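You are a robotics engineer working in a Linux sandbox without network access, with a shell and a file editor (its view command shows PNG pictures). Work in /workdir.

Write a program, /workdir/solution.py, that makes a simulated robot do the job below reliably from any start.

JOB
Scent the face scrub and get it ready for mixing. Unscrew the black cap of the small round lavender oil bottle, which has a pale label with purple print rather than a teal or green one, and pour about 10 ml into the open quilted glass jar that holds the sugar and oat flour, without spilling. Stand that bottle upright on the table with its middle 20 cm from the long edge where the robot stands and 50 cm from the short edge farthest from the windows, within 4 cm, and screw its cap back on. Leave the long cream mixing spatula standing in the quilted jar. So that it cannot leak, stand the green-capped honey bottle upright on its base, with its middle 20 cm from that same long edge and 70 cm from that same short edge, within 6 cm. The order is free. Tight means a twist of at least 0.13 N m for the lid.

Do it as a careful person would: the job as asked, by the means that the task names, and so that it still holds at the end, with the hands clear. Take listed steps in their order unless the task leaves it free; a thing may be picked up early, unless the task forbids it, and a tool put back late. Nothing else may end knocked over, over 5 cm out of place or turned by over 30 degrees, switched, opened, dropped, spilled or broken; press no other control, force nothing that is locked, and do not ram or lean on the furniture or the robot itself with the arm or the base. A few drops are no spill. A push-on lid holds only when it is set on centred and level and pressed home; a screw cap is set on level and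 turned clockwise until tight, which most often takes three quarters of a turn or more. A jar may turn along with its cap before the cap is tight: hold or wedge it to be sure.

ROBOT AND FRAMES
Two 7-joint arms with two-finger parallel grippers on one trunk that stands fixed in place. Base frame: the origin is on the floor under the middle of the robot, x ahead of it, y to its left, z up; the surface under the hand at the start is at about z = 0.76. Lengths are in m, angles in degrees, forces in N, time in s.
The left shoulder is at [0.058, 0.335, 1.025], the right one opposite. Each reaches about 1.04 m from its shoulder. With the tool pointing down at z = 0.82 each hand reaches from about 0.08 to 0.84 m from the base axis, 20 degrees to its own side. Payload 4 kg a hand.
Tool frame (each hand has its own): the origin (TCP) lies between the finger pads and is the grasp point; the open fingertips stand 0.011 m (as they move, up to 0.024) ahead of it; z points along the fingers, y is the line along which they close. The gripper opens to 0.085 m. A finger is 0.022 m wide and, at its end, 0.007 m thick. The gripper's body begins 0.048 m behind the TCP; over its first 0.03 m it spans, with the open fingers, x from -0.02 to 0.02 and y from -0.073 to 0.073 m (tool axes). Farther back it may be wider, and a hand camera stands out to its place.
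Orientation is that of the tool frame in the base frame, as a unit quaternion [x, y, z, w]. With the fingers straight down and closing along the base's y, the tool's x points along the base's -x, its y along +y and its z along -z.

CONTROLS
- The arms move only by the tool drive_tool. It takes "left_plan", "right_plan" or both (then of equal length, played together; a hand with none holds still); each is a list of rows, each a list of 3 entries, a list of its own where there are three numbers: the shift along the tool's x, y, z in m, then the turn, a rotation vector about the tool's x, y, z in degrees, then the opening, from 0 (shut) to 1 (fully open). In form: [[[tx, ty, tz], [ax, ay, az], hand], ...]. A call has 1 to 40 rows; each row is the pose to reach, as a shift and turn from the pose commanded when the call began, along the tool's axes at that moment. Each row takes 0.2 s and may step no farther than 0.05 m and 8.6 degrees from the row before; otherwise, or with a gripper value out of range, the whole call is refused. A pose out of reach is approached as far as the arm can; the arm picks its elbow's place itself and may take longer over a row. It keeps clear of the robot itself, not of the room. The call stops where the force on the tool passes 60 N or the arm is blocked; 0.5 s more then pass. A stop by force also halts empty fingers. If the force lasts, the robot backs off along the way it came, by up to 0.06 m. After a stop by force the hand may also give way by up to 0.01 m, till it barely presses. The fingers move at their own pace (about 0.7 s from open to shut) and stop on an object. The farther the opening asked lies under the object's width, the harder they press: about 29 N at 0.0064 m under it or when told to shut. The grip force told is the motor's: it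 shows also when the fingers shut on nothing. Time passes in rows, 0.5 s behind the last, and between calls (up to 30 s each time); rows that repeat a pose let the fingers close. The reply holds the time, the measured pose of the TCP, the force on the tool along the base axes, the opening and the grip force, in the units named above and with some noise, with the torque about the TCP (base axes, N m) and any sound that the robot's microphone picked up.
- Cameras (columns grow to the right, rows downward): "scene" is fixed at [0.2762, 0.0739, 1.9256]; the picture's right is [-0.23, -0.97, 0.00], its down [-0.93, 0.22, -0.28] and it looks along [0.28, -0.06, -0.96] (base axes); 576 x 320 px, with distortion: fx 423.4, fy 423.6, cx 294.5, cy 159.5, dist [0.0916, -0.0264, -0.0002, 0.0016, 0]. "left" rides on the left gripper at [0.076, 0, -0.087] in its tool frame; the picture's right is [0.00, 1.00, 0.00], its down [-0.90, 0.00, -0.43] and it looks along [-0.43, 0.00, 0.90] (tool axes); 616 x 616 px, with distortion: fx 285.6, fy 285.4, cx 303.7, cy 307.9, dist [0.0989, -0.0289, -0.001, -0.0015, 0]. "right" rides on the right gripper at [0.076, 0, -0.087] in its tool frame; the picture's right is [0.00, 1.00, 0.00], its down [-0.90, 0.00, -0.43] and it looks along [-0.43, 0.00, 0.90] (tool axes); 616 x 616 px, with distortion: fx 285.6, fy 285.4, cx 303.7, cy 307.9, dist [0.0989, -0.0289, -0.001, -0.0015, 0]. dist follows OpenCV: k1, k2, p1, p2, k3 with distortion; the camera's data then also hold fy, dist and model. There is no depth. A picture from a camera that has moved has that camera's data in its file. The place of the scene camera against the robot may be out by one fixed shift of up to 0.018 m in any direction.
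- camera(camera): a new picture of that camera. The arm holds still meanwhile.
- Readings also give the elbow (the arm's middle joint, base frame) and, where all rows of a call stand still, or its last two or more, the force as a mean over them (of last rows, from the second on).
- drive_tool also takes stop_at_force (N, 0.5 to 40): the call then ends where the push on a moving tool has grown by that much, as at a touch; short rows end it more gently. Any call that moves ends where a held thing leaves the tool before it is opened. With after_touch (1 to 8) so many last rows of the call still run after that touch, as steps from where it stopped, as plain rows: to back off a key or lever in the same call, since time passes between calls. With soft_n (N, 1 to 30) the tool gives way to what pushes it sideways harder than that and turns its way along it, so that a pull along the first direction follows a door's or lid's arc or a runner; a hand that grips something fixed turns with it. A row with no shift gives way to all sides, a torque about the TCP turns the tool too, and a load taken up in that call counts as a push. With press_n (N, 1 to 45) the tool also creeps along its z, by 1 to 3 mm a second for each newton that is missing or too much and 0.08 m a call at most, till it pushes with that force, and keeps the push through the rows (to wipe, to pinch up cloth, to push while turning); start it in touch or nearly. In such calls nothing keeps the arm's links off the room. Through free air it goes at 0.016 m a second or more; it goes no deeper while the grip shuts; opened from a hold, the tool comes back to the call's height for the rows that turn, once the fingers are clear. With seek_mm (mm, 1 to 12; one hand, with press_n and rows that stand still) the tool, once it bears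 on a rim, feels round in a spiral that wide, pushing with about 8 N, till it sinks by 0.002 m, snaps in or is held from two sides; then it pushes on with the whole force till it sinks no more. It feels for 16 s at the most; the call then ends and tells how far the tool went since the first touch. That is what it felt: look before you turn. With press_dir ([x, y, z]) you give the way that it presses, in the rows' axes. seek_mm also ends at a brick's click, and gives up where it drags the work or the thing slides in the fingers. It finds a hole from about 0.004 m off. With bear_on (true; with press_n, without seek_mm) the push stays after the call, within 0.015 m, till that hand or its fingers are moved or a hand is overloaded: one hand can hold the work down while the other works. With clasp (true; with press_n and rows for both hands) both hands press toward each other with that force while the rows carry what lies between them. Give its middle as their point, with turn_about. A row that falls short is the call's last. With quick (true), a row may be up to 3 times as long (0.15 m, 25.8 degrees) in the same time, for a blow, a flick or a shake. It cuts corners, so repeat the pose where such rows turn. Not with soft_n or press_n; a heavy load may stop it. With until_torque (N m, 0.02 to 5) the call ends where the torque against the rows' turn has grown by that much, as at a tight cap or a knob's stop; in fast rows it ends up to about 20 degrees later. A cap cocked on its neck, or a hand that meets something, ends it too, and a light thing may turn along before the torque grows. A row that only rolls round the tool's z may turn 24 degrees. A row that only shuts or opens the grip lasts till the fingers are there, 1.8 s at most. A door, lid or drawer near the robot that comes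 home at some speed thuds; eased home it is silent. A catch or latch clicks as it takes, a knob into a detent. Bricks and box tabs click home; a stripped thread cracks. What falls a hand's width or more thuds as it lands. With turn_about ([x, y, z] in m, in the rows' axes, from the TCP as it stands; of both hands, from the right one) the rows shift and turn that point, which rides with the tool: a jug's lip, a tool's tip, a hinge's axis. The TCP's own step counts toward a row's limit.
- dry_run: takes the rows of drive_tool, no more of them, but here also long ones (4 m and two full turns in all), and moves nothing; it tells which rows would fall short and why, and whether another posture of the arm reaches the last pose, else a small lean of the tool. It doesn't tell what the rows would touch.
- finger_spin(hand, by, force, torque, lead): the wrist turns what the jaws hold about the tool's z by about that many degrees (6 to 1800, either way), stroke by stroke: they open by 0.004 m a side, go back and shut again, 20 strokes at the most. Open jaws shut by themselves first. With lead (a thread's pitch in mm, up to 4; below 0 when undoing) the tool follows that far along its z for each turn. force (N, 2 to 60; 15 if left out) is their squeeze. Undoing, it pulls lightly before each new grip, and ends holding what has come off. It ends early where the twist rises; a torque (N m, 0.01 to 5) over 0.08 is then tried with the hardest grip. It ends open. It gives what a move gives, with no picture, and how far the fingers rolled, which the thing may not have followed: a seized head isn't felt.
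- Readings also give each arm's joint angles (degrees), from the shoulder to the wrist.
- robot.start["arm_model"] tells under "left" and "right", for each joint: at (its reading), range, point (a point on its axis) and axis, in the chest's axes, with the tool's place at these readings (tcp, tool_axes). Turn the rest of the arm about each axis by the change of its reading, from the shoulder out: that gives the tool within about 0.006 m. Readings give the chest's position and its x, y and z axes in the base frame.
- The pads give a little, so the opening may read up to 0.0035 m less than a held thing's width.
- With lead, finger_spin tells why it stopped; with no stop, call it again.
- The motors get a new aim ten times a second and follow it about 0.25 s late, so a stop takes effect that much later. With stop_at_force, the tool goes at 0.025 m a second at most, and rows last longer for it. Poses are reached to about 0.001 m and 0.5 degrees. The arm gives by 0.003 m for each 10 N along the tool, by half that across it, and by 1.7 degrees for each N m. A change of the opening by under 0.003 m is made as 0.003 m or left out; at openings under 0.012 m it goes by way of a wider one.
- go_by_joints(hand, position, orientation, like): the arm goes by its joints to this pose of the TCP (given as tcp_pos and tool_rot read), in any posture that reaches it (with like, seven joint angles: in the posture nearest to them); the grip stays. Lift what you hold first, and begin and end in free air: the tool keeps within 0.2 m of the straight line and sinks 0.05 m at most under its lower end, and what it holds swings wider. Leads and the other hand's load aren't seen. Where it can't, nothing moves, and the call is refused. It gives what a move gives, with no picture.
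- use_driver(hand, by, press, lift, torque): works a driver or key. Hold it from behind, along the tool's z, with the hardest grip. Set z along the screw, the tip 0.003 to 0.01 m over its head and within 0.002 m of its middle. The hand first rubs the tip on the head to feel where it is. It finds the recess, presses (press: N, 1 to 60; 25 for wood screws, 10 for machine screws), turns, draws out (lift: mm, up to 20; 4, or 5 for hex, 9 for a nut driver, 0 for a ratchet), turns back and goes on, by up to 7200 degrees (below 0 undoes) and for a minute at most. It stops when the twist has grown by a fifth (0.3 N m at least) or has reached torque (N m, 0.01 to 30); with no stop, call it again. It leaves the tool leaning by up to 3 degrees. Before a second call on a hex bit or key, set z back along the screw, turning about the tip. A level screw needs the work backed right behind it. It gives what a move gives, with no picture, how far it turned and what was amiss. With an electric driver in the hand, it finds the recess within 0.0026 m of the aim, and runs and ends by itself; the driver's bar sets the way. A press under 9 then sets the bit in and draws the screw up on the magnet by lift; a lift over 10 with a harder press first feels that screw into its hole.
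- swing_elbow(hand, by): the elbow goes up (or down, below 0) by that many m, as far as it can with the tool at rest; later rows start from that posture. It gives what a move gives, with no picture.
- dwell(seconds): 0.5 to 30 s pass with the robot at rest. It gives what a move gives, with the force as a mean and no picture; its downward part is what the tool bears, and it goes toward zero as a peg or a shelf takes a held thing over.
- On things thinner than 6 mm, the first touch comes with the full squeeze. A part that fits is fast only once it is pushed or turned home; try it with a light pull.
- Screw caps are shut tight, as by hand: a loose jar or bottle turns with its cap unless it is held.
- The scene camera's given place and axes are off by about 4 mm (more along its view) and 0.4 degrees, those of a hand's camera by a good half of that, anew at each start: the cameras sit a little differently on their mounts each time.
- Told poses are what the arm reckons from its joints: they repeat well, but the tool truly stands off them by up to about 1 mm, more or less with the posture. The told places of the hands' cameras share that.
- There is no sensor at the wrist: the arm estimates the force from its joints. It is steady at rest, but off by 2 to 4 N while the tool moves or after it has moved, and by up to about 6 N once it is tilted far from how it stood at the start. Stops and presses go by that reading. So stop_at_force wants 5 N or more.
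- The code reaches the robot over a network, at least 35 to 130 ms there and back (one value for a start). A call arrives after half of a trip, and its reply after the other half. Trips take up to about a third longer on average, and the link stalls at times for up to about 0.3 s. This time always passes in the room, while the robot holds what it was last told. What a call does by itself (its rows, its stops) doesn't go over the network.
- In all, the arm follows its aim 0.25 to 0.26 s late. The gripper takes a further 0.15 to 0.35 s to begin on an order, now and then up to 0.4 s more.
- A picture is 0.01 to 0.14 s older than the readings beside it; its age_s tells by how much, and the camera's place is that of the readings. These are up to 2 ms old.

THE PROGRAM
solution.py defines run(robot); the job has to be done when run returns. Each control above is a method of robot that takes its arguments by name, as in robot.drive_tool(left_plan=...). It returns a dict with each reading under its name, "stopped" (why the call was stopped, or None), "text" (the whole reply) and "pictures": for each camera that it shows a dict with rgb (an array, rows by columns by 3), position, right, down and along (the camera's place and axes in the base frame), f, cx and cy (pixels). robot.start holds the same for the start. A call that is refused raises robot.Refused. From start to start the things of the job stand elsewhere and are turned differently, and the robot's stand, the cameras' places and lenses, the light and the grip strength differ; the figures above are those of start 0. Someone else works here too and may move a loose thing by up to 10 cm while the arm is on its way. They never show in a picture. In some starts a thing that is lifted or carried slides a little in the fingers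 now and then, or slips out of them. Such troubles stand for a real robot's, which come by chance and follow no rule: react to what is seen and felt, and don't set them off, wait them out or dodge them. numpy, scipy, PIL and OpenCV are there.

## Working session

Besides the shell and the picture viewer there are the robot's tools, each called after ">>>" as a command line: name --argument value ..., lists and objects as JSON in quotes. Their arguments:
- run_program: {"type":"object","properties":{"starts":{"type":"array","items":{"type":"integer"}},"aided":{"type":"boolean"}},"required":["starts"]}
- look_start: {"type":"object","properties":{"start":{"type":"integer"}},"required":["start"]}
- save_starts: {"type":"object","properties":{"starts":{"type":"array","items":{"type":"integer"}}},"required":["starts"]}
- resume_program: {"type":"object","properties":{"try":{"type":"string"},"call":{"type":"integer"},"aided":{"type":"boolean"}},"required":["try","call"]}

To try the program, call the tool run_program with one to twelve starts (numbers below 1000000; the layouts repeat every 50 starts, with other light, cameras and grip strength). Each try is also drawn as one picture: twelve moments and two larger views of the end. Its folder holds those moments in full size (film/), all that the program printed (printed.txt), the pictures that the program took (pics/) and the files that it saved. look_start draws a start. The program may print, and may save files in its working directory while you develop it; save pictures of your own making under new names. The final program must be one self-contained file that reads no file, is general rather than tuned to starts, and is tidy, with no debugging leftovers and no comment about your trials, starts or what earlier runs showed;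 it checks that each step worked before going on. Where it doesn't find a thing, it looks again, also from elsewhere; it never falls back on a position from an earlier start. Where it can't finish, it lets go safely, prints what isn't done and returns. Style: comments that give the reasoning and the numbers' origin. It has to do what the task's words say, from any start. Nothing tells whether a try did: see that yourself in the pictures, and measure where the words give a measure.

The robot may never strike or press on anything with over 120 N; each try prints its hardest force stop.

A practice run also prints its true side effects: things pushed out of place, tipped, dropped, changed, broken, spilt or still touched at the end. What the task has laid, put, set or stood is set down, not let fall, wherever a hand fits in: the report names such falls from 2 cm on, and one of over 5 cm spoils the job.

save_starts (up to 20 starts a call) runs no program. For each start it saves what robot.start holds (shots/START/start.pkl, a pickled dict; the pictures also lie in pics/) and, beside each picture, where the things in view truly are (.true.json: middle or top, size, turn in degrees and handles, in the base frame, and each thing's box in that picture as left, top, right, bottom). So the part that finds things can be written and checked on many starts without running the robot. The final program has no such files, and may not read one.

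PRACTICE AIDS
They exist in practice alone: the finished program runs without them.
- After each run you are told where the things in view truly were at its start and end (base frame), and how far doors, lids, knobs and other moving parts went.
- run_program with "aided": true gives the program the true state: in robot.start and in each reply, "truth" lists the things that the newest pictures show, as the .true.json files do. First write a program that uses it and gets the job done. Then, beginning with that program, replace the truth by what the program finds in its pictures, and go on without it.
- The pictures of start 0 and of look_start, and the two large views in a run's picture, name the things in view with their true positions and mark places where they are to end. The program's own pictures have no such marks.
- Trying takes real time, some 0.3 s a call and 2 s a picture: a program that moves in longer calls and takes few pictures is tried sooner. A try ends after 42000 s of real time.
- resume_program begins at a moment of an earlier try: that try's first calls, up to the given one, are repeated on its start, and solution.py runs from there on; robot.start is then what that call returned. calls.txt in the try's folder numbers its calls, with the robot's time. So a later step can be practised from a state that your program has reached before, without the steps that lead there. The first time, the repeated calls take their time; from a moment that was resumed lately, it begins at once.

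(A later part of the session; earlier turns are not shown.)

View /workdir/runs/029_start175/film.png

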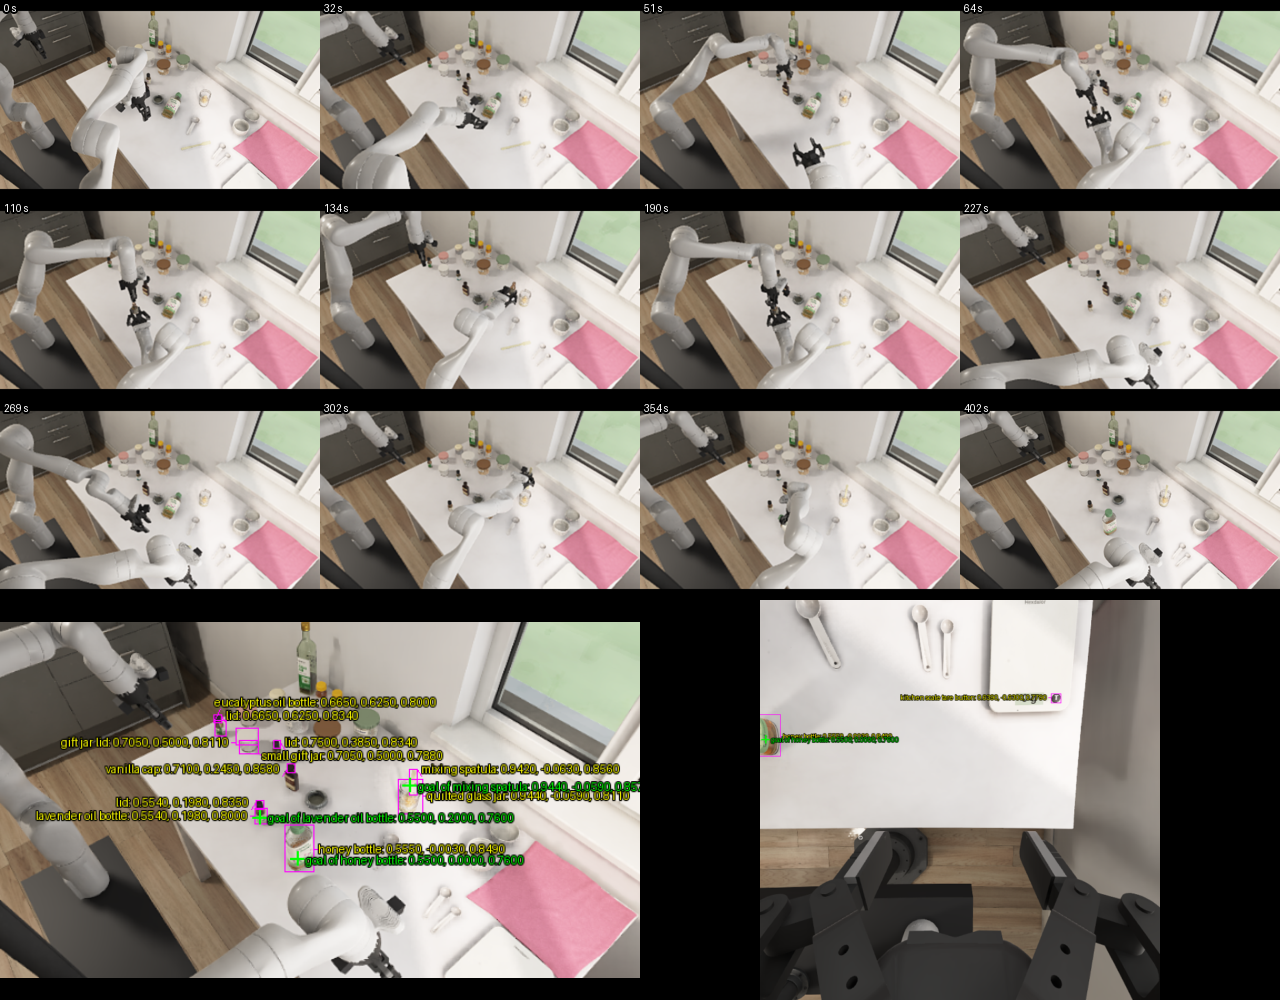

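```bash
cd /workdir/src; wc -l *.py; cat a_head.py
```

```text
   352 a_head.py
   484 b_see.py
    21 b_stub.py
   143 c_move.py
   924 d_job.py
    42 x_scale.py
    28 y_collect.py
    39 y_drill.py
    80 z_dev.py
  2113 total
"""Scent the face scrub, stand the spatula in it and stand the honey bottle up.

One hand holds the lavender bottle in the air while the other unscrews its cap and keeps
it. The oil is dosed by its level: the bottle is tipped to the angle at which it retains
10 ml less than it holds. Then come the spatula and the honey. Each thing is found with the
hands' cameras, looked at again just before it is touched, and checked after it is let go.

Lengths are in m, angles in degrees, places in the base frame. The sizes of the things and
of the hand were measured with the cameras and the fingers.
"""
import itertools
from collections import namedtuple
from types import SimpleNamespace

import cv2
import numpy as np
from scipy.spatial.distance import cdist
from scipy.spatial.transform import Rotation

UP = np.array([0.0, 0.0, 1.0])
TABLE, TABLE_SIZE = 0.76, (0.76, 1.36)      # the height of its top; its depth and its length
CRUISE = 0.885              # 2 cm over the tallest of the bottles, jars and tubs within reach

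# From the task: the distances from the near long edge and from the short edge away from the
# windows, which is the one on the robot's left, and the tolerance.
GOALS = {'oil': (0.20, 0.50, 0.04), 'honey': (0.20, 0.70, 0.06)}
DOSE, ENOUGH = 10.0, 8.0    # ml; the level tells the dose to about 1 ml

# Each long thing has a frame of its own whose x points up when the thing stands.
# The oil bottle's origin is the middle of its base.
OIL_RADIUS, LABEL_TOP, MOUTH, LIP_RADIUS = 0.016, 0.0415, 0.080, 0.009
CAP_RADIUS, CAP_FOOT, CAP_TOP = 0.012, 0.065, 0.083
JAR_RADIUS, JAR_HEIGHT = 0.033, 0.101
# The spatula's and the honey bottle's origins are their middles.
SPATULA_HALF, SPATULA_THICK = 0.0875, 0.005
HONEY_BASE, HONEY_THICK = -0.089, 0.056


class Trouble(Exception):
    """A step did not work; the message tells what was seen or felt."""


# ---------------------------------------------------------------------------- geometry

def unit(vector):
    return np.asarray(vector, float) / np.linalg.norm(vector)


def heading(azimuth):
    return np.array([np.cos(np.radians(azimuth)), np.sin(np.radians(azimuth)), 0.0])


def azimuth_of(vector):
    return np.degrees(np.arctan2(vector[1], vector[0]))


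def over(place, height):
    """The point at that height above the table, over a place."""
    return np.array([place[0], place[1], TABLE + height])


def apart(a, b):
    """The distance of two places as seen from above."""
    return np.hypot(a[0] - b[0], a[1] - b[1])


def turn(vector):
    return Rotation.from_rotvec(vector, degrees=True).as_matrix()


def turn_vector(matrix):
    return Rotation.from_matrix(matrix).as_rotvec(degrees=True)


def aim(azimuth, dip, roll=0.0):
    """Axes whose z points to the azimuth and dips below the horizon, with x on its upper side.

    For a hand, x is the camera's side. A long thing stands at dip 0 and lies at dip 90.
    """
    cos, sin = np.cos(np.radians(dip)), np.sin(np.radians(dip))
    z = heading(azimuth) * cos - UP * sin
    x = heading(azimuth) * sin + UP * cos
    return np.c_[x, np.cross(z, x), z] @ turn([0, 0, roll])


def pitch(angle):
    """The turn about the line between the pads that makes a hand dip more by that angle."""
    return turn([0, -angle, 0])


class Pose:
    def __init__(self, place, axes):
        self.place, self.axes = np.asarray(place, float), axes

    def __mul__(self, other):
        return Pose(self.carry(other.place), self.axes @ other.axes)

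    def inverse(self):
        return Pose(-self.place @ self.axes, self.axes.T)

    def carry(self, points):
        return np.asarray(points) @ self.axes.T + self.place

    def moved(self, shift):
        return Pose(self.place + shift, self.axes)

    def raised(self, height):
        return self.moved(UP * height)

    def backed(self, distance):
        return self.moved(-self.axes[:, 2] * distance)

    def gap_to(self, other):
        return (np.linalg.norm(other.place - self.place),
                np.linalg.norm(turn_vector(other.axes @ self.axes.T)))

    def is_near(self, other, distance, angle):
        return np.less(self.gap_to(other), (distance, angle)).all()


def stands(pose):
    return bool(pose.axes[2, 0] > 0.9)


def in_steps(start, poses, step, swing):
    """The way from start through the poses, cut into steps no longer than step and swing."""
    way = []
    for pose in poses:
        shift, angle = pose.place - start.place, turn_vector(pose.axes @ start.axes.T)
        count = int(np.ceil(max(np.linalg.norm(shift) / step, np.linalg.norm(angle) / swing, 1)))
        shares = np.arange(1, count + 1) / count
        way += [Pose(start.place + shift * share, part @ start.axes)
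                for share, part in zip(shares, turn(np.outer(shares, angle)))]
        start = pose
    return way


def by_quarters(start, end):
    """The way to end in quarter turns at most, which fixes the direction of a half turn."""
    return in_steps(start, [end], np.inf, 90)


def rod(start, end, radius):
    """Balls (x, y, z, radius) that fill a rod."""
    count = 2 + int(np.linalg.norm(np.subtract(end, start)) / max(radius * 0.7, 0.008))
    return np.c_[np.linspace(start, end, count), np.full(count, radius)]


def carried(pose, balls):
    return np.c_[pose.carry(balls[:, :3]), balls[:, 3]]


def room_to_posts(balls, posts):
    """The least gap between balls and upright posts (x, y, radius, height of the top)."""
    if not len(posts):
        return np.inf
    posts = np.asarray(posts)
    beside = np.linalg.norm(balls[:, None, :2] - posts[:, :2], axis=2) - posts[:, 2]
    above = balls[:, None, 2] - posts[:, 3]
    gap = np.where((beside > 0) & (above > 0), np.hypot(beside, above), np.maximum(beside, above))
    return (gap - balls[:, 3:]).min()


def lowest(balls):
    return (balls[:, 2] - balls[:, 3]).min()


# -------------------------------------------------------------------------------- arms

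FULL_OPENING = 0.085


def fingertip(width):
    """How far the fingertips stand ahead of the TCP; they swing on links 0.057 m long."""
    return 0.024 - 0.057 + np.sqrt(0.057 ** 2 - (width / 2 - 0.005) ** 2)


def hand_balls(width):
    """The hand up to the wrist, in the tool frame, with the fingers that far apart."""
    half, tip = width / 2, fingertip(width)
    parts = [rod([0, 0, -0.068], [0, 0, -0.09], 0.024), rod([0, 0, -0.125], [0, 0, -0.2], 0.042),
             rod([0, 0, -0.22], [0, 0, -0.31], 0.048),
             rod([0.081, 0, -0.098], [0.04, 0, -0.115], 0.022),                  # camera
             rod([0.062, -0.03, -0.155], [0.062, 0.03, -0.155], 0.02),           # box behind it
             rod([-0.038, 0, -0.094], [-0.038, 0, -0.11], 0.02)]                 # box underneath
    for x, y in itertools.product((-1, 1), repeat=2):
        knuckle = [x * 0.007, y * (half + 0.022), tip - 0.048]
        parts += [rod([x * 0.011, y * half, tip], [x * 0.011, y * (half + 0.007), tip], 0.0),
                  rod([x * 0.008, y * (half + 0.005), tip - 0.006],
                      [x * 0.008, y * (half + 0.011), tip - 0.035], 0.003),
                  rod(knuckle, [x * 0.007, y * (0.058 + half * 0.15), -0.078], 0.008)]
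    return np.concatenate(parts)


def camera_pose(picture):
    return Pose(picture['position'], np.c_[picture['right'], picture['down'], picture['along']])


class Arm:
    """One arm: its last readings, a model of its joints, and the calls that move it."""

    def __init__(self, robot, name):
        self.robot, self.name = robot, name
        self.side = 1 if name == 'left' else -1
        model, chest = robot.start['arm_model'][name], np.array(robot.start['chest position'])
        self.rest, self.limits = np.array(model['at']), np.array(model['range'])
        self.pivots = np.array(model['point']) + chest
        self.shafts = np.array([unit(axis) for axis in model['axis']])
        self.rest_pose = Pose(np.array(model['tcp']) + chest,
                              turn(turn_vector(np.array(model['tool_axes']).T)))
        self.shoulder = self.pivots[1]
        self.refused = []       # postures that the robot would not go to by its joints
        self.load = None        # balls in the tool frame that stand for what the hand holds
        self.read(robot.start)
        self.told_mount = self.mount = self.pose.inverse() * camera_pose(robot.start['pictures'][name])
        self.opening = min(1.0, self.width / FULL_OPENING)

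    def read(self, reply):
        self.pose = Pose(reply[self.name + '_tcp_pos'],
                         Rotation.from_quat(reply[self.name + '_tool_rot']).as_matrix())
        self.joints = np.array(reply[self.name + '_joint angles'], float)
        self.width = reply[self.name + '_gripper_width']
        return reply

    def bearing(self, place):
        """The azimuth of a place as seen from the shoulder."""
        return azimuth_of(np.asarray(place)[:2] - self.shoulder[:2])

    def shape(self):
        hand = hand_balls(self.width)
        return hand if self.load is None else np.r_[hand, self.load]

    def whole(self, joints, shape):
        """Balls in the base frame for the arm in a posture, with a hand of that shape."""
        pose, pivots, _ = self.linkage(joints)
        return np.r_[carried(pose, shape), rod(pivots[5], pivots[3], 0.05),
                     rod(pivots[3], pivots[1], 0.055)]

    def linkage(self, joints):
        """The tool's pose and each joint's place and axis in a posture."""
        turns = turn(self.shafts * (joints - self.rest)[:, None])
        axes, shift, pivots, shafts = np.eye(3), np.zeros(3), [], []
        for pivot, shaft, joint_turn in zip(self.pivots, self.shafts, turns):
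            pivots.append(axes @ pivot + shift)
            shafts.append(axes @ shaft)
            axes = axes @ joint_turn
            shift = pivots[-1] - axes @ pivot
        return Pose(shift, axes) * self.rest_pose, np.array(pivots), np.array(shafts)

    def toward(self, joints, goal, elbow_lift=0.0):
        """One step of least joint motion to the goal, as the robot's own controller takes it."""
        pose, pivots, shafts = self.linkage(joints)
        lever = 0.3             # the hand's length weighs turns against shifts
        error = np.r_[goal.place - pose.place,
                      lever * np.radians(turn_vector(goal.axes @ pose.axes.T))]
        jacobian = np.r_[np.cross(shafts, pose.place - pivots).T, lever * shafts.T]
        inverse = np.linalg.solve(jacobian @ jacobian.T + 1e-4 * np.eye(6), jacobian).T
        lift = np.r_[np.cross(shafts[:3], pivots[3] - pivots[:3])[:, 2] * elbow_lift, np.zeros(4)]
        change = np.degrees(lift + inverse @ (error - jacobian @ lift))
        return joints + change / max(1.0, np.abs(change).max() / 20), np.linalg.norm(error)

    def ease(self, joints):
        """Above 0 if each joint is 4 degrees from its limits and the elbow is bent by 10."""
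        return min(joints[3] - 10, *(joints - self.limits[:, 0] - 4), *(self.limits[:, 1] - 4 - joints))

    def may_reach(self, poses):
        """A quick test: the wrist, 0.31 m behind the TCP, lies within the elbow's range."""
        return all(0.26 < np.linalg.norm(pose.backed(0.3095).place - self.shoulder) < 0.731
                   for pose in poses)

    def postures_for(self, pose):
        """Joint angles for the pose: elbow up first, then swung to either side."""
        bends = (30.0, -40.0) if pose.axes[2, 2] < -0.6 else (-40.0, 30.0)
        for swing, bend in itertools.product((0, 40, -40), bends):
            joints = np.array([0, 20, 0, 100, 0, bend, 0.0])
            for count in range(50):
                joints, error = self.toward(joints, pose, 0.5 if count < 40 else 0.0)
                joints[2] += swing * (count == 40)
            joints = (joints + 180) % 360 - 180
            if (error < 0.001 and self.ease(joints) > 0
                    and all(np.abs(joints - other).max() > 5 for other in self.refused)):
                yield joints

    def follow(self, joints, poses):
        """The postures the arm would pass through on that way, or None if it would stick."""
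        postures, least = [], min(0.0, self.ease(joints) - 0.01)
        for pose in in_steps(self.linkage(joints)[0], poses, 0.025, 5):
            for _ in range(4):
                joints, error = self.toward(joints, pose)
                if error < 0.008:
                    break
            if error >= 0.008 or self.ease(joints) < least:
                return None
            postures.append(joints)
        return postures

    def drive(self, rows, **options):
        return self.read(self.robot.drive_tool(**{self.name + '_plan': rows}, **options))

    def move(self, *poses, step=0.04, swing=8.0, opening=None, touch=None):
        """Go through the poses, one step each 0.2 s. With touch, tell whether it was felt."""
        if opening is not None:
            self.opening = opening
        options = {'stop_at_force': touch} if touch else {}
        way = in_steps(self.pose, poses, step, swing)
        while way:
            part, way = way[:40], way[40:]
            rows = [self.pose.inverse() * pose for pose in part]
            stopped = self.drive([[row.place.tolist(), turn_vector(row.axes).tolist(), self.opening]
                                  for row in rows], **options)['stopped']
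            if stopped and touch:
                return True
            distance, angle = self.pose.gap_to(part[-1])
            if stopped or distance > 0.015 or angle > 5:
                raise Trouble(f'the {self.name} hand ended {distance:.3f} m and {angle:.0f} '
                              f'degrees off its aim ({stopped or "no stop was told"})')
            way = in_steps(self.pose, way[:1], 0.049, 8.5) + way[1:]
        return False

    def settle(self, pose):
        """Take out what a long move has left of an error."""
        if not self.pose.is_near(pose, 0.001, 0.7):
            self.move(pose)

    def roll_to(self, axes):
        """Roll about the tool's z to these axes, the way round that unwinds the wrist."""
        sense = np.sign(self.linkage(self.joints)[2][6] @ self.pose.axes[:, 2])
        angle = min(turn_vector(self.pose.axes.T @ axes)[2] + np.array([-360, 0, 360]),
                    key=lambda angle: abs(self.joints[6] + sense * angle))
        self.move(*[self.pose * Pose([0, 0, 0], turn([0, 0, angle * share])) for share in (0.3, 0.6, 1)])

    def grip(self, opening):
        self.opening = opening
        self.drive([[[0, 0, 0], [0, 0, 0], opening]])
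        if opening > 0:
            self.load = None

    def holds(self, grip):
        return self.opening == 0 and grip.least < self.width < grip.most

    def go_by_joints(self, pose, joints):
        """Change the posture on the way to a pose; tells whether the robot would do that."""
        try:
            reply = self.robot.go_by_joints(
                hand=self.name, position=pose.place.tolist(), like=joints.tolist(),
                orientation=Rotation.from_matrix(pose.axes).as_quat().tolist())
        except self.robot.Refused:
            self.refused.append(joints)
            return False
        if self.read(reply)['stopped']:
            raise Trouble(reply['stopped'])
        return True
```

```bash
cd /workdir/src; cat b_see.py
```

```text
# ------------------------------------------------------------------------------ seeing

class View:
    """A picture from a hand's camera, as layers that can be read at points in space.

    The layers are differences of logarithms against the white table, so that neither the
    exposure nor a colour cast shows in them.
    """

    def __init__(self, picture, arm):
        self.arm, self.tool = arm, camera_pose(picture) * arm.told_mount.inverse()
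        self.focal = np.array([picture['f'], picture.get('fy', picture['f'])])
        self.centre = np.array([picture['cx'], picture['cy']])
        self.distortion = picture.get('dist', np.zeros(5))
        smooth = cv2.GaussianBlur(picture['rgb'].astype(np.float32), (0, 0), 0.7)
        colour = np.log(smooth + 6)
        # In sunlight red and green clip, and about a third of a pale yellow is all that remains.
        lost = 2 * np.clip((smooth[..., 1] - 240) / 13, 0, 1) * (colour @ np.float32([0.5, 0.5, -1]))
        pixels = colour[::4, ::4].reshape(-1, 3)
        bright = pixels[pixels.min(axis=1) >= np.percentile(pixels.min(axis=1), 60)]
        red, green, blue = np.moveaxis(colour - np.median(bright, axis=0), 2, 0)
        dark = -(red + green + blue) / 3
        self.layers = {'dark': dark, 'yellow': (red + green) / 2 - blue + lost,
                       'green': green - (red + blue) / 2, 'red': red - green, 'amber': red - blue,
                       'line': cv2.morphologyEx(dark, cv2.MORPH_TOPHAT, np.ones((7, 7), np.uint8))}
        self.free = np.ones(dark.shape, np.float32)
        self.hide_hand(self.tool, arm.width)

    @property
    def camera(self):
        return self.tool * self.arm.mount

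    def pixels(self, points):
        local = self.camera.inverse().carry(points)
        x, y = np.moveaxis(local[..., :2] / np.maximum(local[..., 2:], 0.005), -1, 0)
        k1, k2, p1, p2, k3 = self.distortion
        r2 = np.minimum(x * x + y * y, 3.0)     # beyond the picture's corners the lens model folds back
        radial = 1 + r2 * (k1 + r2 * (k2 + r2 * k3))
        return self.centre + self.focal * np.stack(
            [x * radial + 2 * p1 * x * y + p2 * (r2 + 2 * x * x),
             y * radial + 2 * p2 * x * y + p1 * (r2 + 2 * y * y)], axis=-1)

    def hide(self, points):
        """Leave out what the hull of these points covers."""
        hull = cv2.convexHull(np.clip(self.pixels(points), -5000, 5000).astype(np.int32))
        cv2.fillConvexPoly(self.free, hull, 0)

    def hide_balls(self, balls):
        depths = self.camera.inverse().carry(balls[:, :3])[:, 2]
        for (column, row), radius, depth in zip(self.pixels(balls[:, :3]), balls[:, 3], depths):
            if depth > 0.03:
                size = self.focal[0] * (radius + 0.003) / depth
                cv2.circle(self.free, (int(column), int(row)), int(size), 0, -1)

    def hide_hand(self, tool, width):
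        half, tip = width / 2, fingertip(width)
        for side in (-1, 1):
            pad = itertools.product((-0.012, 0.012), (half - 0.0005, half + 0.012), (tip + 0.001, tip - 0.04))
            link = ((half + 0.003, tip - 0.04), (half + 0.03, tip - 0.045), (0.005, -0.07), (0.07, -0.07))
            for corners in (list(pad), [(x, y, z) for x in (-0.019, 0.019) for y, z in link]):
                self.hide(tool.carry(np.array(corners) * [1, side, 1]))
        self.hide(tool.carry(list(itertools.product((-0.03, 0.03), (-0.04, 0.04), (-0.055, -0.08)))))

    def read(self, layer, points):
        """A layer's values at an (n, m, 3) array of points, and whether each point is in sight."""
        where = self.pixels(points).astype(np.float32)
        return [cv2.remap(image, where, None, cv2.INTER_LINEAR) for image in (self.layers[layer], self.free)]


# What a thing looks like is told by marks: a layer should be higher by `full` at the inner points
# than at the outer ones, or than `zero` where there are none. More than that earns no more, so
# that one strong edge of something else cannot make up for the rest.
Mark = namedtuple('Mark', 'layer full inner outer weight zero', defaults=(None, 1.0, 0.0))


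def edge(layer, full, points, normals, gap, weight=1.0):
    return Mark(layer, full, points - normals * gap, points + normals * gap, weight)


def agreement(views, marks, places, axes):
    """How well each of many poses shows the marks, which are a list for each view: 1 at best.

    It is a geometric mean, so each mark has to be there, and at least a part of it in sight.
    """
    logs = []
    for same in zip(*marks):
        total, in_sight = np.zeros(len(places)), 0.1
        for view, mark in zip(views, same):
            if not len(mark.inner):
                continue
            values, seen = view.read(mark.layer, mark.inner @ np.swapaxes(axes, -1, -2) + places[:, None])
            if mark.outer is not None:
                beside, also = view.read(mark.layer, mark.outer @ np.swapaxes(axes, -1, -2) + places[:, None])
                values, seen = values - beside, seen * also
            total += (np.clip((values - mark.zero) / mark.full, -1, 1) * seen).mean(axis=1)
            in_sight += seen.mean(axis=1)
        logs.append(np.log(np.maximum(total / in_sight, -0.1) + 0.15))
    return np.exp(np.average(logs, axis=0, weights=[mark.weight for mark in marks[0]])) - 0.15


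def refine(views, looks, pose, freedoms, gaps):
    """The best pose nearby and its agreement, by a pattern search from coarse to fine.

    looks(eye, gap) gives the marks as seen from an eye in the thing's frame, with edges read
    that far to either side. A freedom is a shift and a turn in the thing's frame, per m of gap.
    """
    pattern = np.array(list(itertools.product((0, -1, 1), repeat=len(freedoms)))) @ np.array(freedoms, float)
    for gap in gaps:
        marks = [looks(pose.inverse().carry(view.camera.place), gap) for view in views]
        for step in (gap, gap / 2.5):
            for _ in range(8):
                places, axes = pose.carry(pattern[:, :3] * step), pose.axes @ turn(pattern[:, 3:] * step)
                scores = agreement(views, marks, places, axes)
                best = scores.argmax()
                pose = Pose(places[best], axes[best])
                if best == 0:
                    break
    return scores[best], pose


SHIFTS = np.eye(6)[:3]


def pad_looks(width):
    """The edges of a hand's own pads that its camera sees against what lies beyond them."""
    half, tip = width / 2, fingertip(width)
    lines = [((0.0105, half + 0.0015, tip - 0.0005), (0.0105, half + 0.006, tip - 0.0005), (0.6, 0, 0.8)),
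             ((-0.006, half, tip), (0.006, half, tip), (0, -1, 0)),
             ((-0.011, half, tip - 0.006), (-0.011, half, tip - 0.034), (-0.7, -0.7, 0))]
    return lambda eye, gap: [edge('dark', 2.0, np.linspace(start, end, 12) * [1, side, 1],
                                  np.multiply(normal, [1, side, 1]), gap)
                             for start, end, normal in lines for side in (-1, 1)]


def calibrate(arm, view):
    """Correct the camera's told place on the hand by where it sees the open pads."""
    hidden, view.free = view.free, np.ones_like(view.free)
    score, tool = refine([view], pad_looks(arm.width), view.tool, SHIFTS, (0.004, 0.002, 0.001, 0.0005))
    view.free = hidden
    if score > 0.14:
        arm.mount = tool.inverse() * view.camera


class Solid:
    """A body lofted along x through rings (x, half width, half thickness), given in mm.

    A power of 2 makes the rings ellipses; a higher one squares them off.
    """

    def __init__(self, rings, power=2.0):
        self.power = power
        self.rings = rings = np.array([(ring + ring[1:])[:3] for ring in rings]) / 1000
        closed = np.r_[[rings[0] * [1, 0.01, 0.01]], rings, [rings[-1] * [1, 0.01, 0.01]]]
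        length = np.r_[0, np.cumsum(np.linalg.norm(np.diff(closed[:, :2], axis=0), axis=1))]
        x, wide, thick = (np.interp(np.arange(0, length[-1], 0.0007), length, column)[:, None]
                          for column in closed.T)
        angles = np.linspace(0, 2 * np.pi, 48, endpoint=False)
        cos, sin = (np.sign(part) * np.abs(part) ** (2 / power) for part in (np.cos(angles), np.sin(angles)))
        self.points = np.stack([x + 0 * cos, wide * cos, thick * sin], axis=-1)
        around = np.roll(self.points, -1, 1) - np.roll(self.points, 1, 1)
        normals = np.cross(around, np.gradient(self.points, axis=0))
        self.normals = normals / np.linalg.norm(normals, axis=-1, keepdims=True)

    def is_crossed(self, eye, points, reach):
        """Whether the line of sight to each point runs through the body, up to reach beyond it."""
        rays = (points - eye) / np.linalg.norm(points - eye, axis=1, keepdims=True)
        x, y, z = np.moveaxis(points[:, None] + rays[:, None] * np.arange(-0.08, reach, 0.002)[:, None], 2, 0)
        wide, thick = (np.interp(x, self.rings[:, 0], column, 1e-9, 1e-9) for column in self.rings.T[1:])
        return (np.abs(y / wide) ** self.power + np.abs(z / thick) ** self.power < 1).any(axis=1)

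    def outline(self, eye, low=-1.0, high=1.0):
        """Points and normals of the body's outline as seen from the eye, between two values of x."""
        both = np.concatenate([self.points, self.normals], axis=-1)
        facing = ((eye - self.points) * self.normals).sum(axis=-1, keepdims=True)
        found = []
        for one, two, here, there in ((both[:-1], both[1:], facing[:-1], facing[1:]),
                                      (both, np.roll(both, 1, 1), facing, np.roll(facing, 1, 1))):
            flips = (here * there < 0)[..., 0] & (one[..., 0] >= low) & (one[..., 0] <= high)
            found.append(one[flips] + (two - one)[flips] * here[flips] / (here - there)[flips])
        found = np.concatenate(found)
        found = found[np.unique(np.round(found[:, :3] / 0.002), axis=0, return_index=True)[1]]
        points, normals = found[:, :3], found[:, 3:] / np.linalg.norm(found[:, 3:], axis=1, keepdims=True)
        outer = ~self.is_crossed(eye, points + normals * 0.001, 0.08)
        return points[outer], normals[outer]

    def face(self, eye, low, high):
        """Points of the surface that the eye sees, between two values of x."""
        points, normals = self.points[::3].reshape(-1, 3), self.normals[::3].reshape(-1, 3)
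        facing = ((eye - points) * normals).sum(axis=1) / np.linalg.norm(eye - points, axis=1)
        points = points[(facing > 0.25) & (points[:, 0] >= low) & (points[:, 0] <= high)]
        points = points[::1 + len(points) // 100]
        return points[~self.is_crossed(eye, points, -0.001)]


OIL_BODY = [(0.5, 13.5), (3, 15.7), (44, 15.7), (48, 14.7), (52, 12.6),
            (58, 9), (58.5, 10.4), (60.3, 10.4), (61, 8.8)]
OPEN_OIL = Solid(OIL_BODY + [(68, 8.8), (69, 9.4), (76, 9.4), (77, 8.8), (79, 8.7)])
SHUT_OIL = Solid(OIL_BODY + [(64, 8.8), (64.2, 11.7), (81, 11.7), (82.3, 10.3)])
JAR = Solid([(0, 28), (70, 33), (92, 34), (94, 32.5), (100, 32.5)])
SPATULA = Solid([(-87.5, 8, 0.5), (-83, 10.3, 0.8), (-42, 10.3, 2), (-28, 4.5, 2.5), (87.5, 7, 2.5)], 4)
HONEY = Solid([(-89, 33, 23), (-84, 37, 27), (40, 37, 27), (50, 35, 26), (60, 28, 22), (68, 17), (73.4, 15),
               (73.5, 18.5), (99, 18.5)], 2.2)


def ring(x, radius, count=36):
    angles = np.linspace(0, 2 * np.pi, count, endpoint=False)
    return np.c_[np.full(count, x), radius * np.cos(angles), radius * np.sin(angles)]


def on_axis(low, high):
    return np.linspace([low, 0, 0], [high, 0, 0], 12)


def corner_looks(eye, gap):
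    """The table's near left corner: beyond both edges lies the floor, darker and browner."""
    sides = ((np.linspace([0, 0, 0], [0, -0.2, 0], 40), [1, 0, 0]),
             (np.linspace([0, 0, 0], [0.2, 0, 0], 40), [0, -1, 0]))
    return [edge(layer, full, points, np.array(inward), gap)
            for points, inward in sides for layer, full in (('dark', 0.5), ('yellow', 0.3))]


def jar_looks(eye, gap):
    """Clear glass shows as two dark rings, at the rim and at the shoulder, over the tan heap."""
    blur = np.linspace(-1, 1, 3)[:, None, None] * (gap - 0.002) * ring(0, 1, 60)
    rings = [Mark('line', 0.3, (ring(x, radius, 60) + blur).reshape(-1, 3))
             for x, radius in ((0.097, 0.0318), (0.081, 0.0325))]
    return rings + [Mark('yellow', 0.2, on_axis(0.03, 0.06), weight=0.5),
                    Mark('dark', -0.3, JAR.face(eye, 0.0, 0.1), zero=0.8),
                    edge('line', 0.2, *JAR.outline(eye), gap)]


def oil_looks(eye, gap):
    """A black cap, an amber shoulder and, paler than that, a label."""
    return [edge('dark', 1.5, *SHUT_OIL.outline(eye, 0.064), gap, 2),
            Mark('dark', 1.4, SHUT_OIL.face(eye, 0.066, CAP_TOP)),
            edge('yellow', 0.3, *SHUT_OIL.outline(eye, 0.044, 0.058), gap),
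            edge('yellow', 0.1, *SHUT_OIL.outline(eye, 0.0, 0.044), gap, 0.5)]


def spatula_looks(eye, gap):
    """Cream against the white table. The blade tells the two ends apart."""
    return [edge('yellow', 0.15, *SPATULA.outline(eye, high=-0.02), gap),
            edge('yellow', 0.15, *SPATULA.outline(eye, -0.02, 0.08), gap),
            edge('yellow', 0.15, *SPATULA.outline(eye, 0.08), gap, 0.3),
            Mark('dark', -0.2, on_axis(-0.08, 0.08), weight=0.5, zero=0.7)]


def honey_looks(eye, gap):
    """The green cap, the cream label, the green band at its foot and the darker shoulder."""
    return [edge('red', -0.2, *HONEY.outline(eye, 0.0735), gap),
            Mark('green', 0.2, HONEY.face(eye, 0.076, 0.099)),
            edge('yellow', 0.08, *HONEY.outline(eye, -0.06, 0.035), gap),
            Mark('green', -0.1, HONEY.face(eye, -0.03, 0.03), zero=0.2),
            Mark('red', -0.15, HONEY.face(eye, -0.062, -0.049), weight=2),
            Mark('dark', 0.3, HONEY.face(eye, 0.042, 0.07))]


# A kind of thing in one attitude: its looks; its origin's height and its dip; whether its yaw
# matters; the least agreement that counts; and a blob (layer, full, x, radius) to spot it by.
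Kind = namedtuple('Kind', 'looks height dip has_yaw least blob')
BLACK_CAP, GREEN_CAP = ('dark', 1.5, 0.074, 0.022), ('green', 0.4, 0.086, 0.032)
KINDS = {
    'jar': [Kind(jar_looks, 0.0, 0, False, 0.46, ('yellow', 0.3, 0.045, 0.04))],
    'oil': [Kind(oil_looks, 0.0, 0, False, 0.38, BLACK_CAP),
            Kind(oil_looks, OIL_RADIUS, 90, True, 0.5, BLACK_CAP)],
    'spatula': [Kind(spatula_looks, SPATULA_THICK / 2, 90, True, 0.5, ('yellow', 0.25, -0.06, 0.022))],
    'honey': [Kind(honey_looks, HONEY_THICK / 2, 90, True, 0.58, GREEN_CAP),
              Kind(honey_looks, -HONEY_BASE, 0, True, 0.5, GREEN_CAP)],
}


def blobs(views, blob, height, low, high, spacing):
    """The places at that height where the views show a blob, the clearest first."""
    layer, full, _, radius = blob
    grid = np.moveaxis(np.mgrid[low[0]:high[0]:0.005, low[1]:high[1]:0.005, height:height:1j][..., 0], 0, -1)
    total = in_sight = 0.0
    for view in views:
        values, seen = view.read(layer, grid)
        size = 2 * round(radius / 0.005) + 1
        disc = cv2.getStructuringElement(cv2.MORPH_ELLIPSE, (size, size))
        rise = cv2.blur(cv2.morphologyEx(values * seen, cv2.MORPH_TOPHAT, disc), (3, 3))
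        total, in_sight = total + np.tanh(rise / full) * seen, in_sight + seen
    score = (total / np.maximum(in_sight, 1)).astype(np.float32)
    peaks = (score > 0.2) & (score == cv2.dilate(score, np.ones((spacing, spacing), np.uint8)))
    return grid[peaks][np.argsort(-score[peaks])]


def sightings(views, kind, corner, near=None):
    """The poses on the table that look like this kind of thing, as (agreement, pose), best first.

    Near a known pose, the search is as wide as a thing may have been moved, and its own length.
    """
    upright = aim(0, kind.dip)
    spot = np.array([kind.blob[2], 0, 0])
    low, high = corner.place[:2] - [0, TABLE_SIZE[1]], corner.place[:2] + [TABLE_SIZE[0], 0]
    if near is not None:
        low, high = np.maximum(low, near.place[:2] - 0.22), np.minimum(high, near.place[:2] + 0.22)
    lies = kind.dip != 0
    found = blobs(views, kind.blob, TABLE + kind.height + (upright @ spot)[2], low, high, 3 if lies else 1)
    if not len(found):
        return []
    turns = turn(np.outer(np.arange(0, 360, 5) if lies else [0], UP)) @ upright
    found = found[:8000 // len(turns)]
    places, axes = (found[:, None] - turns @ spot).reshape(-1, 3), np.tile(turns, (len(found), 1, 1))
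    eye = UP @ upright * 0.5 if lies else np.array([0.35, 0, -0.25])       # above, or above and in front
    rough = agreement(views, [kind.looks(eye, 0.006)] * len(views), places, axes).reshape(len(found), -1)
    level = [np.r_[way @ upright, 0, 0, 0] for way in np.eye(3)[:2]]
    freedoms = level + [np.r_[0, 0, 0, 600 * UP @ upright]] * kind.has_yaw     # 1 mm at 0.1 m is 0.6 degrees
    yaws = (0, 60, -60) if kind.has_yaw and not lies else (0,)
    tried, results = [], []
    for index in np.argsort(-rough.max(axis=1))[:300]:
        best = index * len(turns) + rough[index].argmax()
        pose = Pose(places[best], axes[best])
        if len(tried) < 8 // len(yaws) + 1 and not any(pose.is_near(other, 0.02, 30) for other in tried):
            tried.append(pose)
            results += [refine(views, kind.looks, Pose(pose.place, turn(UP * yaw) @ pose.axes), freedoms,
                               (0.005, 0.003, 0.002)) for yaw in yaws]
    results.sort(key=lambda result: -result[0])
    return [(score, pose) for index, (score, pose) in enumerate(results)
            if all(apart(pose.place, better.place) > 0.025 for _, better in results[:index])]


def label_colours(views, bottle):
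    """Whether a small bottle's label shows teal or green, and whether it shows purple print."""
    red, green = [], []
    for view in views:
        points = bottle.carry(SHUT_OIL.face(bottle.inverse().carry(view.camera.place), 0.006, 0.038))[None]
        if points.size > 90:
            for layer, values in (('red', red), ('green', green)):
                shown, seen = view.read(layer, points)
                values += list(shown[seen > 0.9])
    if len(red) < 30:
        return False, False
    # The pale label reads 0.04 or more in red, teal and green under -0.1; the purple print
    # reads under -0.04 in green, all else over -0.01.
    coloured = np.percentile(red, 15) < -0.04
    return coloured, not coloured and np.percentile(green, 5) < -0.025


def pick_lavender(views, bottles, near):
    """Those of the small bottles that may be the lavender, the likeliest first.

    Once it has been told from the rest, it needs only to be pale, since its print may face away.
    """
    colours = [label_colours(views, bottle) for bottle in bottles]
    pale = [bottle for bottle, (coloured, _) in zip(bottles, colours) if not coloured]
    purple = [bottle for bottle, (_, is_purple) in zip(bottles, colours) if is_purple]
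    if near is None:
        return purple or (pale if len(pale) == 1 and len(bottles) == 3 else [])
    return [bottle for bottle in pale if apart(bottle.place, near.place) < 0.015] + purple + pale


def find(name, views, corner, near=None, others=()):
    """The pose of the thing of that name, or None; others are the posts of the oil's lookalikes.

    One view cannot tell a standing bottle from one that lies pointing away, so it is only
    searched for the attitude that the thing had.
    """
    kinds = [kind for kind in KINDS[name] if len(views) > 1 or stands(near) == (kind.dip == 0)]
    if name == 'oil' and near is None:
        kinds = kinds[:1]
    # Glare may spoil a mark, so less is asked of a match just where the thing was seen before.
    found = [(score - kind.least, pose) for kind in kinds
             for score, pose in sightings(views, kind, corner, near)
             if score > kind.least * (0.7 if near and pose.is_near(near, 0.012, 10) else 1)]
    poses = [pose for _, pose in sorted(found, key=lambda result: -result[0])]
    if name == 'oil':
        poses = [pose for pose in poses if all(apart(pose.place, post) > post[2] + 0.008 for post in others)]
        poses = pick_lavender(views, poses, near)
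    return poses[0] if poses else None


def other_bottles(views, corner, lavender):
    """Posts for the small bottles around the lavender.

    Oil bottles match by 0.45 or more. What matches less is taken for a taller and wider one, as the
    vanilla is, since its cap would otherwise put it 0.02 m off its place.
    """
    posts = []
    for taller, least, radius in ((0.0, 0.435, 0.02), (0.024, 0.22, 0.025)):
        for score, pose in sightings(views, KINDS['oil'][0]._replace(height=taller), corner):
            if score > least and all(apart(pose.place, known) > 0.04 for known in [lavender.place, *posts]):
                posts.append((*pose.place[:2], radius, pose.place[2] + CAP_TOP + 0.005))
    return posts


def is_there(name, view, pose):
    """A lenient check, for a thing of which the hand hides much."""
    marks = KINDS[name][0].looks(pose.inverse().carry(view.camera.place), 0.005)
    marks = [mark for mark in marks if len(mark.inner)]
    return agreement([view], [marks], pose.place[None], pose.axes)[0] > 0.25


def shows_spatula_in(view, jar):
    """Whether the cream handle sticks out of the jar, upright or leaning on the rim."""
    facing = aim(azimuth_of(jar.place - view.camera.place), 0)
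    leans = np.mgrid[0:1, -26:27:2.0, -26:27:2.0].reshape(3, -1).T
    axes, handle = facing @ turn(leans), on_axis(0.085, 0.13)
    marks = [Mark('yellow', 0.1, handle, handle + [0, side, 0]) for side in (-0.014, 0.014)]
    return agreement([view], [marks], np.tile(over(jar.place, 0.04), (len(axes), 1)), axes).max() > 0.8


def find_corner(views):
    """The pose of the table's near left corner, with x along the short edge; None if not seen."""
    places = np.mgrid[0.1:0.6:0.01, 0.3:1.1:0.01, TABLE:TABLE:1j].reshape(3, -1).T
    rough = agreement(views, [corner_looks(None, 0.012)] * len(views), places, np.eye(3))
    score, corner = refine(views, corner_looks, Pose(places[rough.argmax()], np.eye(3)),
                           np.r_[SHIFTS[:2], [[0, 0, 0, 0, 0, 300]]], (0.012, 0.006, 0.003))
    return corner if score > 0.3 else None


def label_edge(eye, gap):
    """Where the pale label ends and the darker, browner glass begins; the background plays no part."""
    points = ring(LABEL_TOP, 0.0157, 90)
    points = points[points[:, 1:] @ unit(eye[1:]) > 0.007]
    return [edge(layer, 0.25, points, np.array([-1, 0, 0]), gap, 0.5) for layer in ('amber', 'dark')]


def hanging_looks(eye, gap):
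    """The bottle under the hand that holds its cap."""
    return label_edge(eye, gap) + [edge('amber', 0.25, *SHUT_OIL.outline(eye, 0.042, 0.055), gap),
                                   edge('amber', 0.15, *SHUT_OIL.outline(eye, -1, 0.042), gap)]


def held_looks(eye, gap):
    """The open bottle over the fingers that hold its body."""
    shoulder, neck, mouth, base = (0.042, 0.058, 1), (0.058, 0.0775, 1), (0.0775, 1, 0.5), (-1, 0.003, 0.5)
    return label_edge(eye, gap) + [edge('amber', 0.25, *OPEN_OIL.outline(eye, low, high), gap, weight)
                                   for low, high, weight in (shoulder, neck, mouth, base)]


def pinched_looks(eye, gap):
    """The spatula in the air. Its two ends tell how far it has slid."""
    return [edge('yellow', 0.1, *SPATULA.outline(eye, low, high), gap, weight) for low, high, weight in
            ((-1, -0.085, 0.5), (-0.085, -0.02, 1), (-0.02, 0.085, 1), (0.085, 1, 0.5))]


def fit_in_hand(views, looks, tool, hold, swing=18):
    """How a thing now sits in a hand, as the tool's pose in the thing's frame; None if not seen.

    Between the pads it can only slide in their plane and swing about the line that joins them.
    """
    x, z, angle = np.mgrid[-0.024:0.025:0.003, -0.024:0.025:0.003, -swing:swing + 1:3].reshape(3, -1)
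    thing, turns = hold.inverse(), turn(np.outer(angle, [0, 1, 0]))
    places, axes = tool.carry(turns @ thing.place + np.c_[x, 0 * x, z]), tool.axes @ turns @ thing.axes
    marks = [looks((tool * thing).inverse().carry(view.camera.place), 0.003) for view in views]
    rough = agreement(views, marks, places, axes) - np.hypot(x, z) - np.abs(angle) / 500
    about = hold.axes[:, 1] * 900                   # 1 mm at 0.06 m is 0.9 degrees
    freedoms = np.r_[SHIFTS, [np.r_[np.cross(hold.place, np.radians(about)), about]]]
    best = rough.argmax()
    score, seen = refine(views, looks, Pose(places[best], axes[best]), freedoms, (0.002, 0.001))
    seen = seen.inverse() * tool
    return Pose(seen.place * [1, 0, 1], seen.axes) if score > 0.3 else None


# The inside of the oil bottle as (x, radius); the wall is 0.0022 m thick.
OIL_INSIDE = np.array([(4, 12), (6, 13.5), (44, 13.5), (48, 12.5), (52, 10.4), (58, 6.8), (80, 6.8)]) / 1000


def oil_level(views, holds, highest):
    """The height of the oil on the held bottle's axis, or None if it does not show.

    The camera looks down on the surface, whose far edge parts pink glass from yellow oil.
    Under 0.026 m the label hides that edge.
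    """
    levels, angles, score = np.arange(0.026, highest, 0.00025), np.radians(np.linspace(-70, 70, 35)), 0.0
    for view, hold in zip(views, holds):
        bottle = view.tool * hold.inverse()
        up, x = UP @ bottle.axes, np.tile(levels[:, None], len(angles))
        for _ in range(10):
            radius = np.interp(x, *OIL_INSIDE.T)
            x = (x + levels[:, None] - radius * (up[1] * np.sin(angles) + up[2] * np.cos(angles)) / up[0]) / 2
        points = bottle.carry(np.stack([x, radius * np.sin(angles), radius * np.cos(angles)], axis=-1))
        above, below = (view.read('red', points + UP * gap)[0] for gap in (0.0012, -0.0012))
        score = score + np.clip((above - below) / 0.12, -1, 1).mean(axis=1) / len(views)
    return levels[score.argmax()] if score.max() > 0.3 else None


def oil_below(level):
    """The ml that the upright bottle holds up to that level."""
    radii = np.interp(np.arange(OIL_INSIDE[0, 0], level, 0.0001), *OIL_INSIDE.T)
    return (np.pi * radii ** 2).sum() * 0.0001 * 1e6
```

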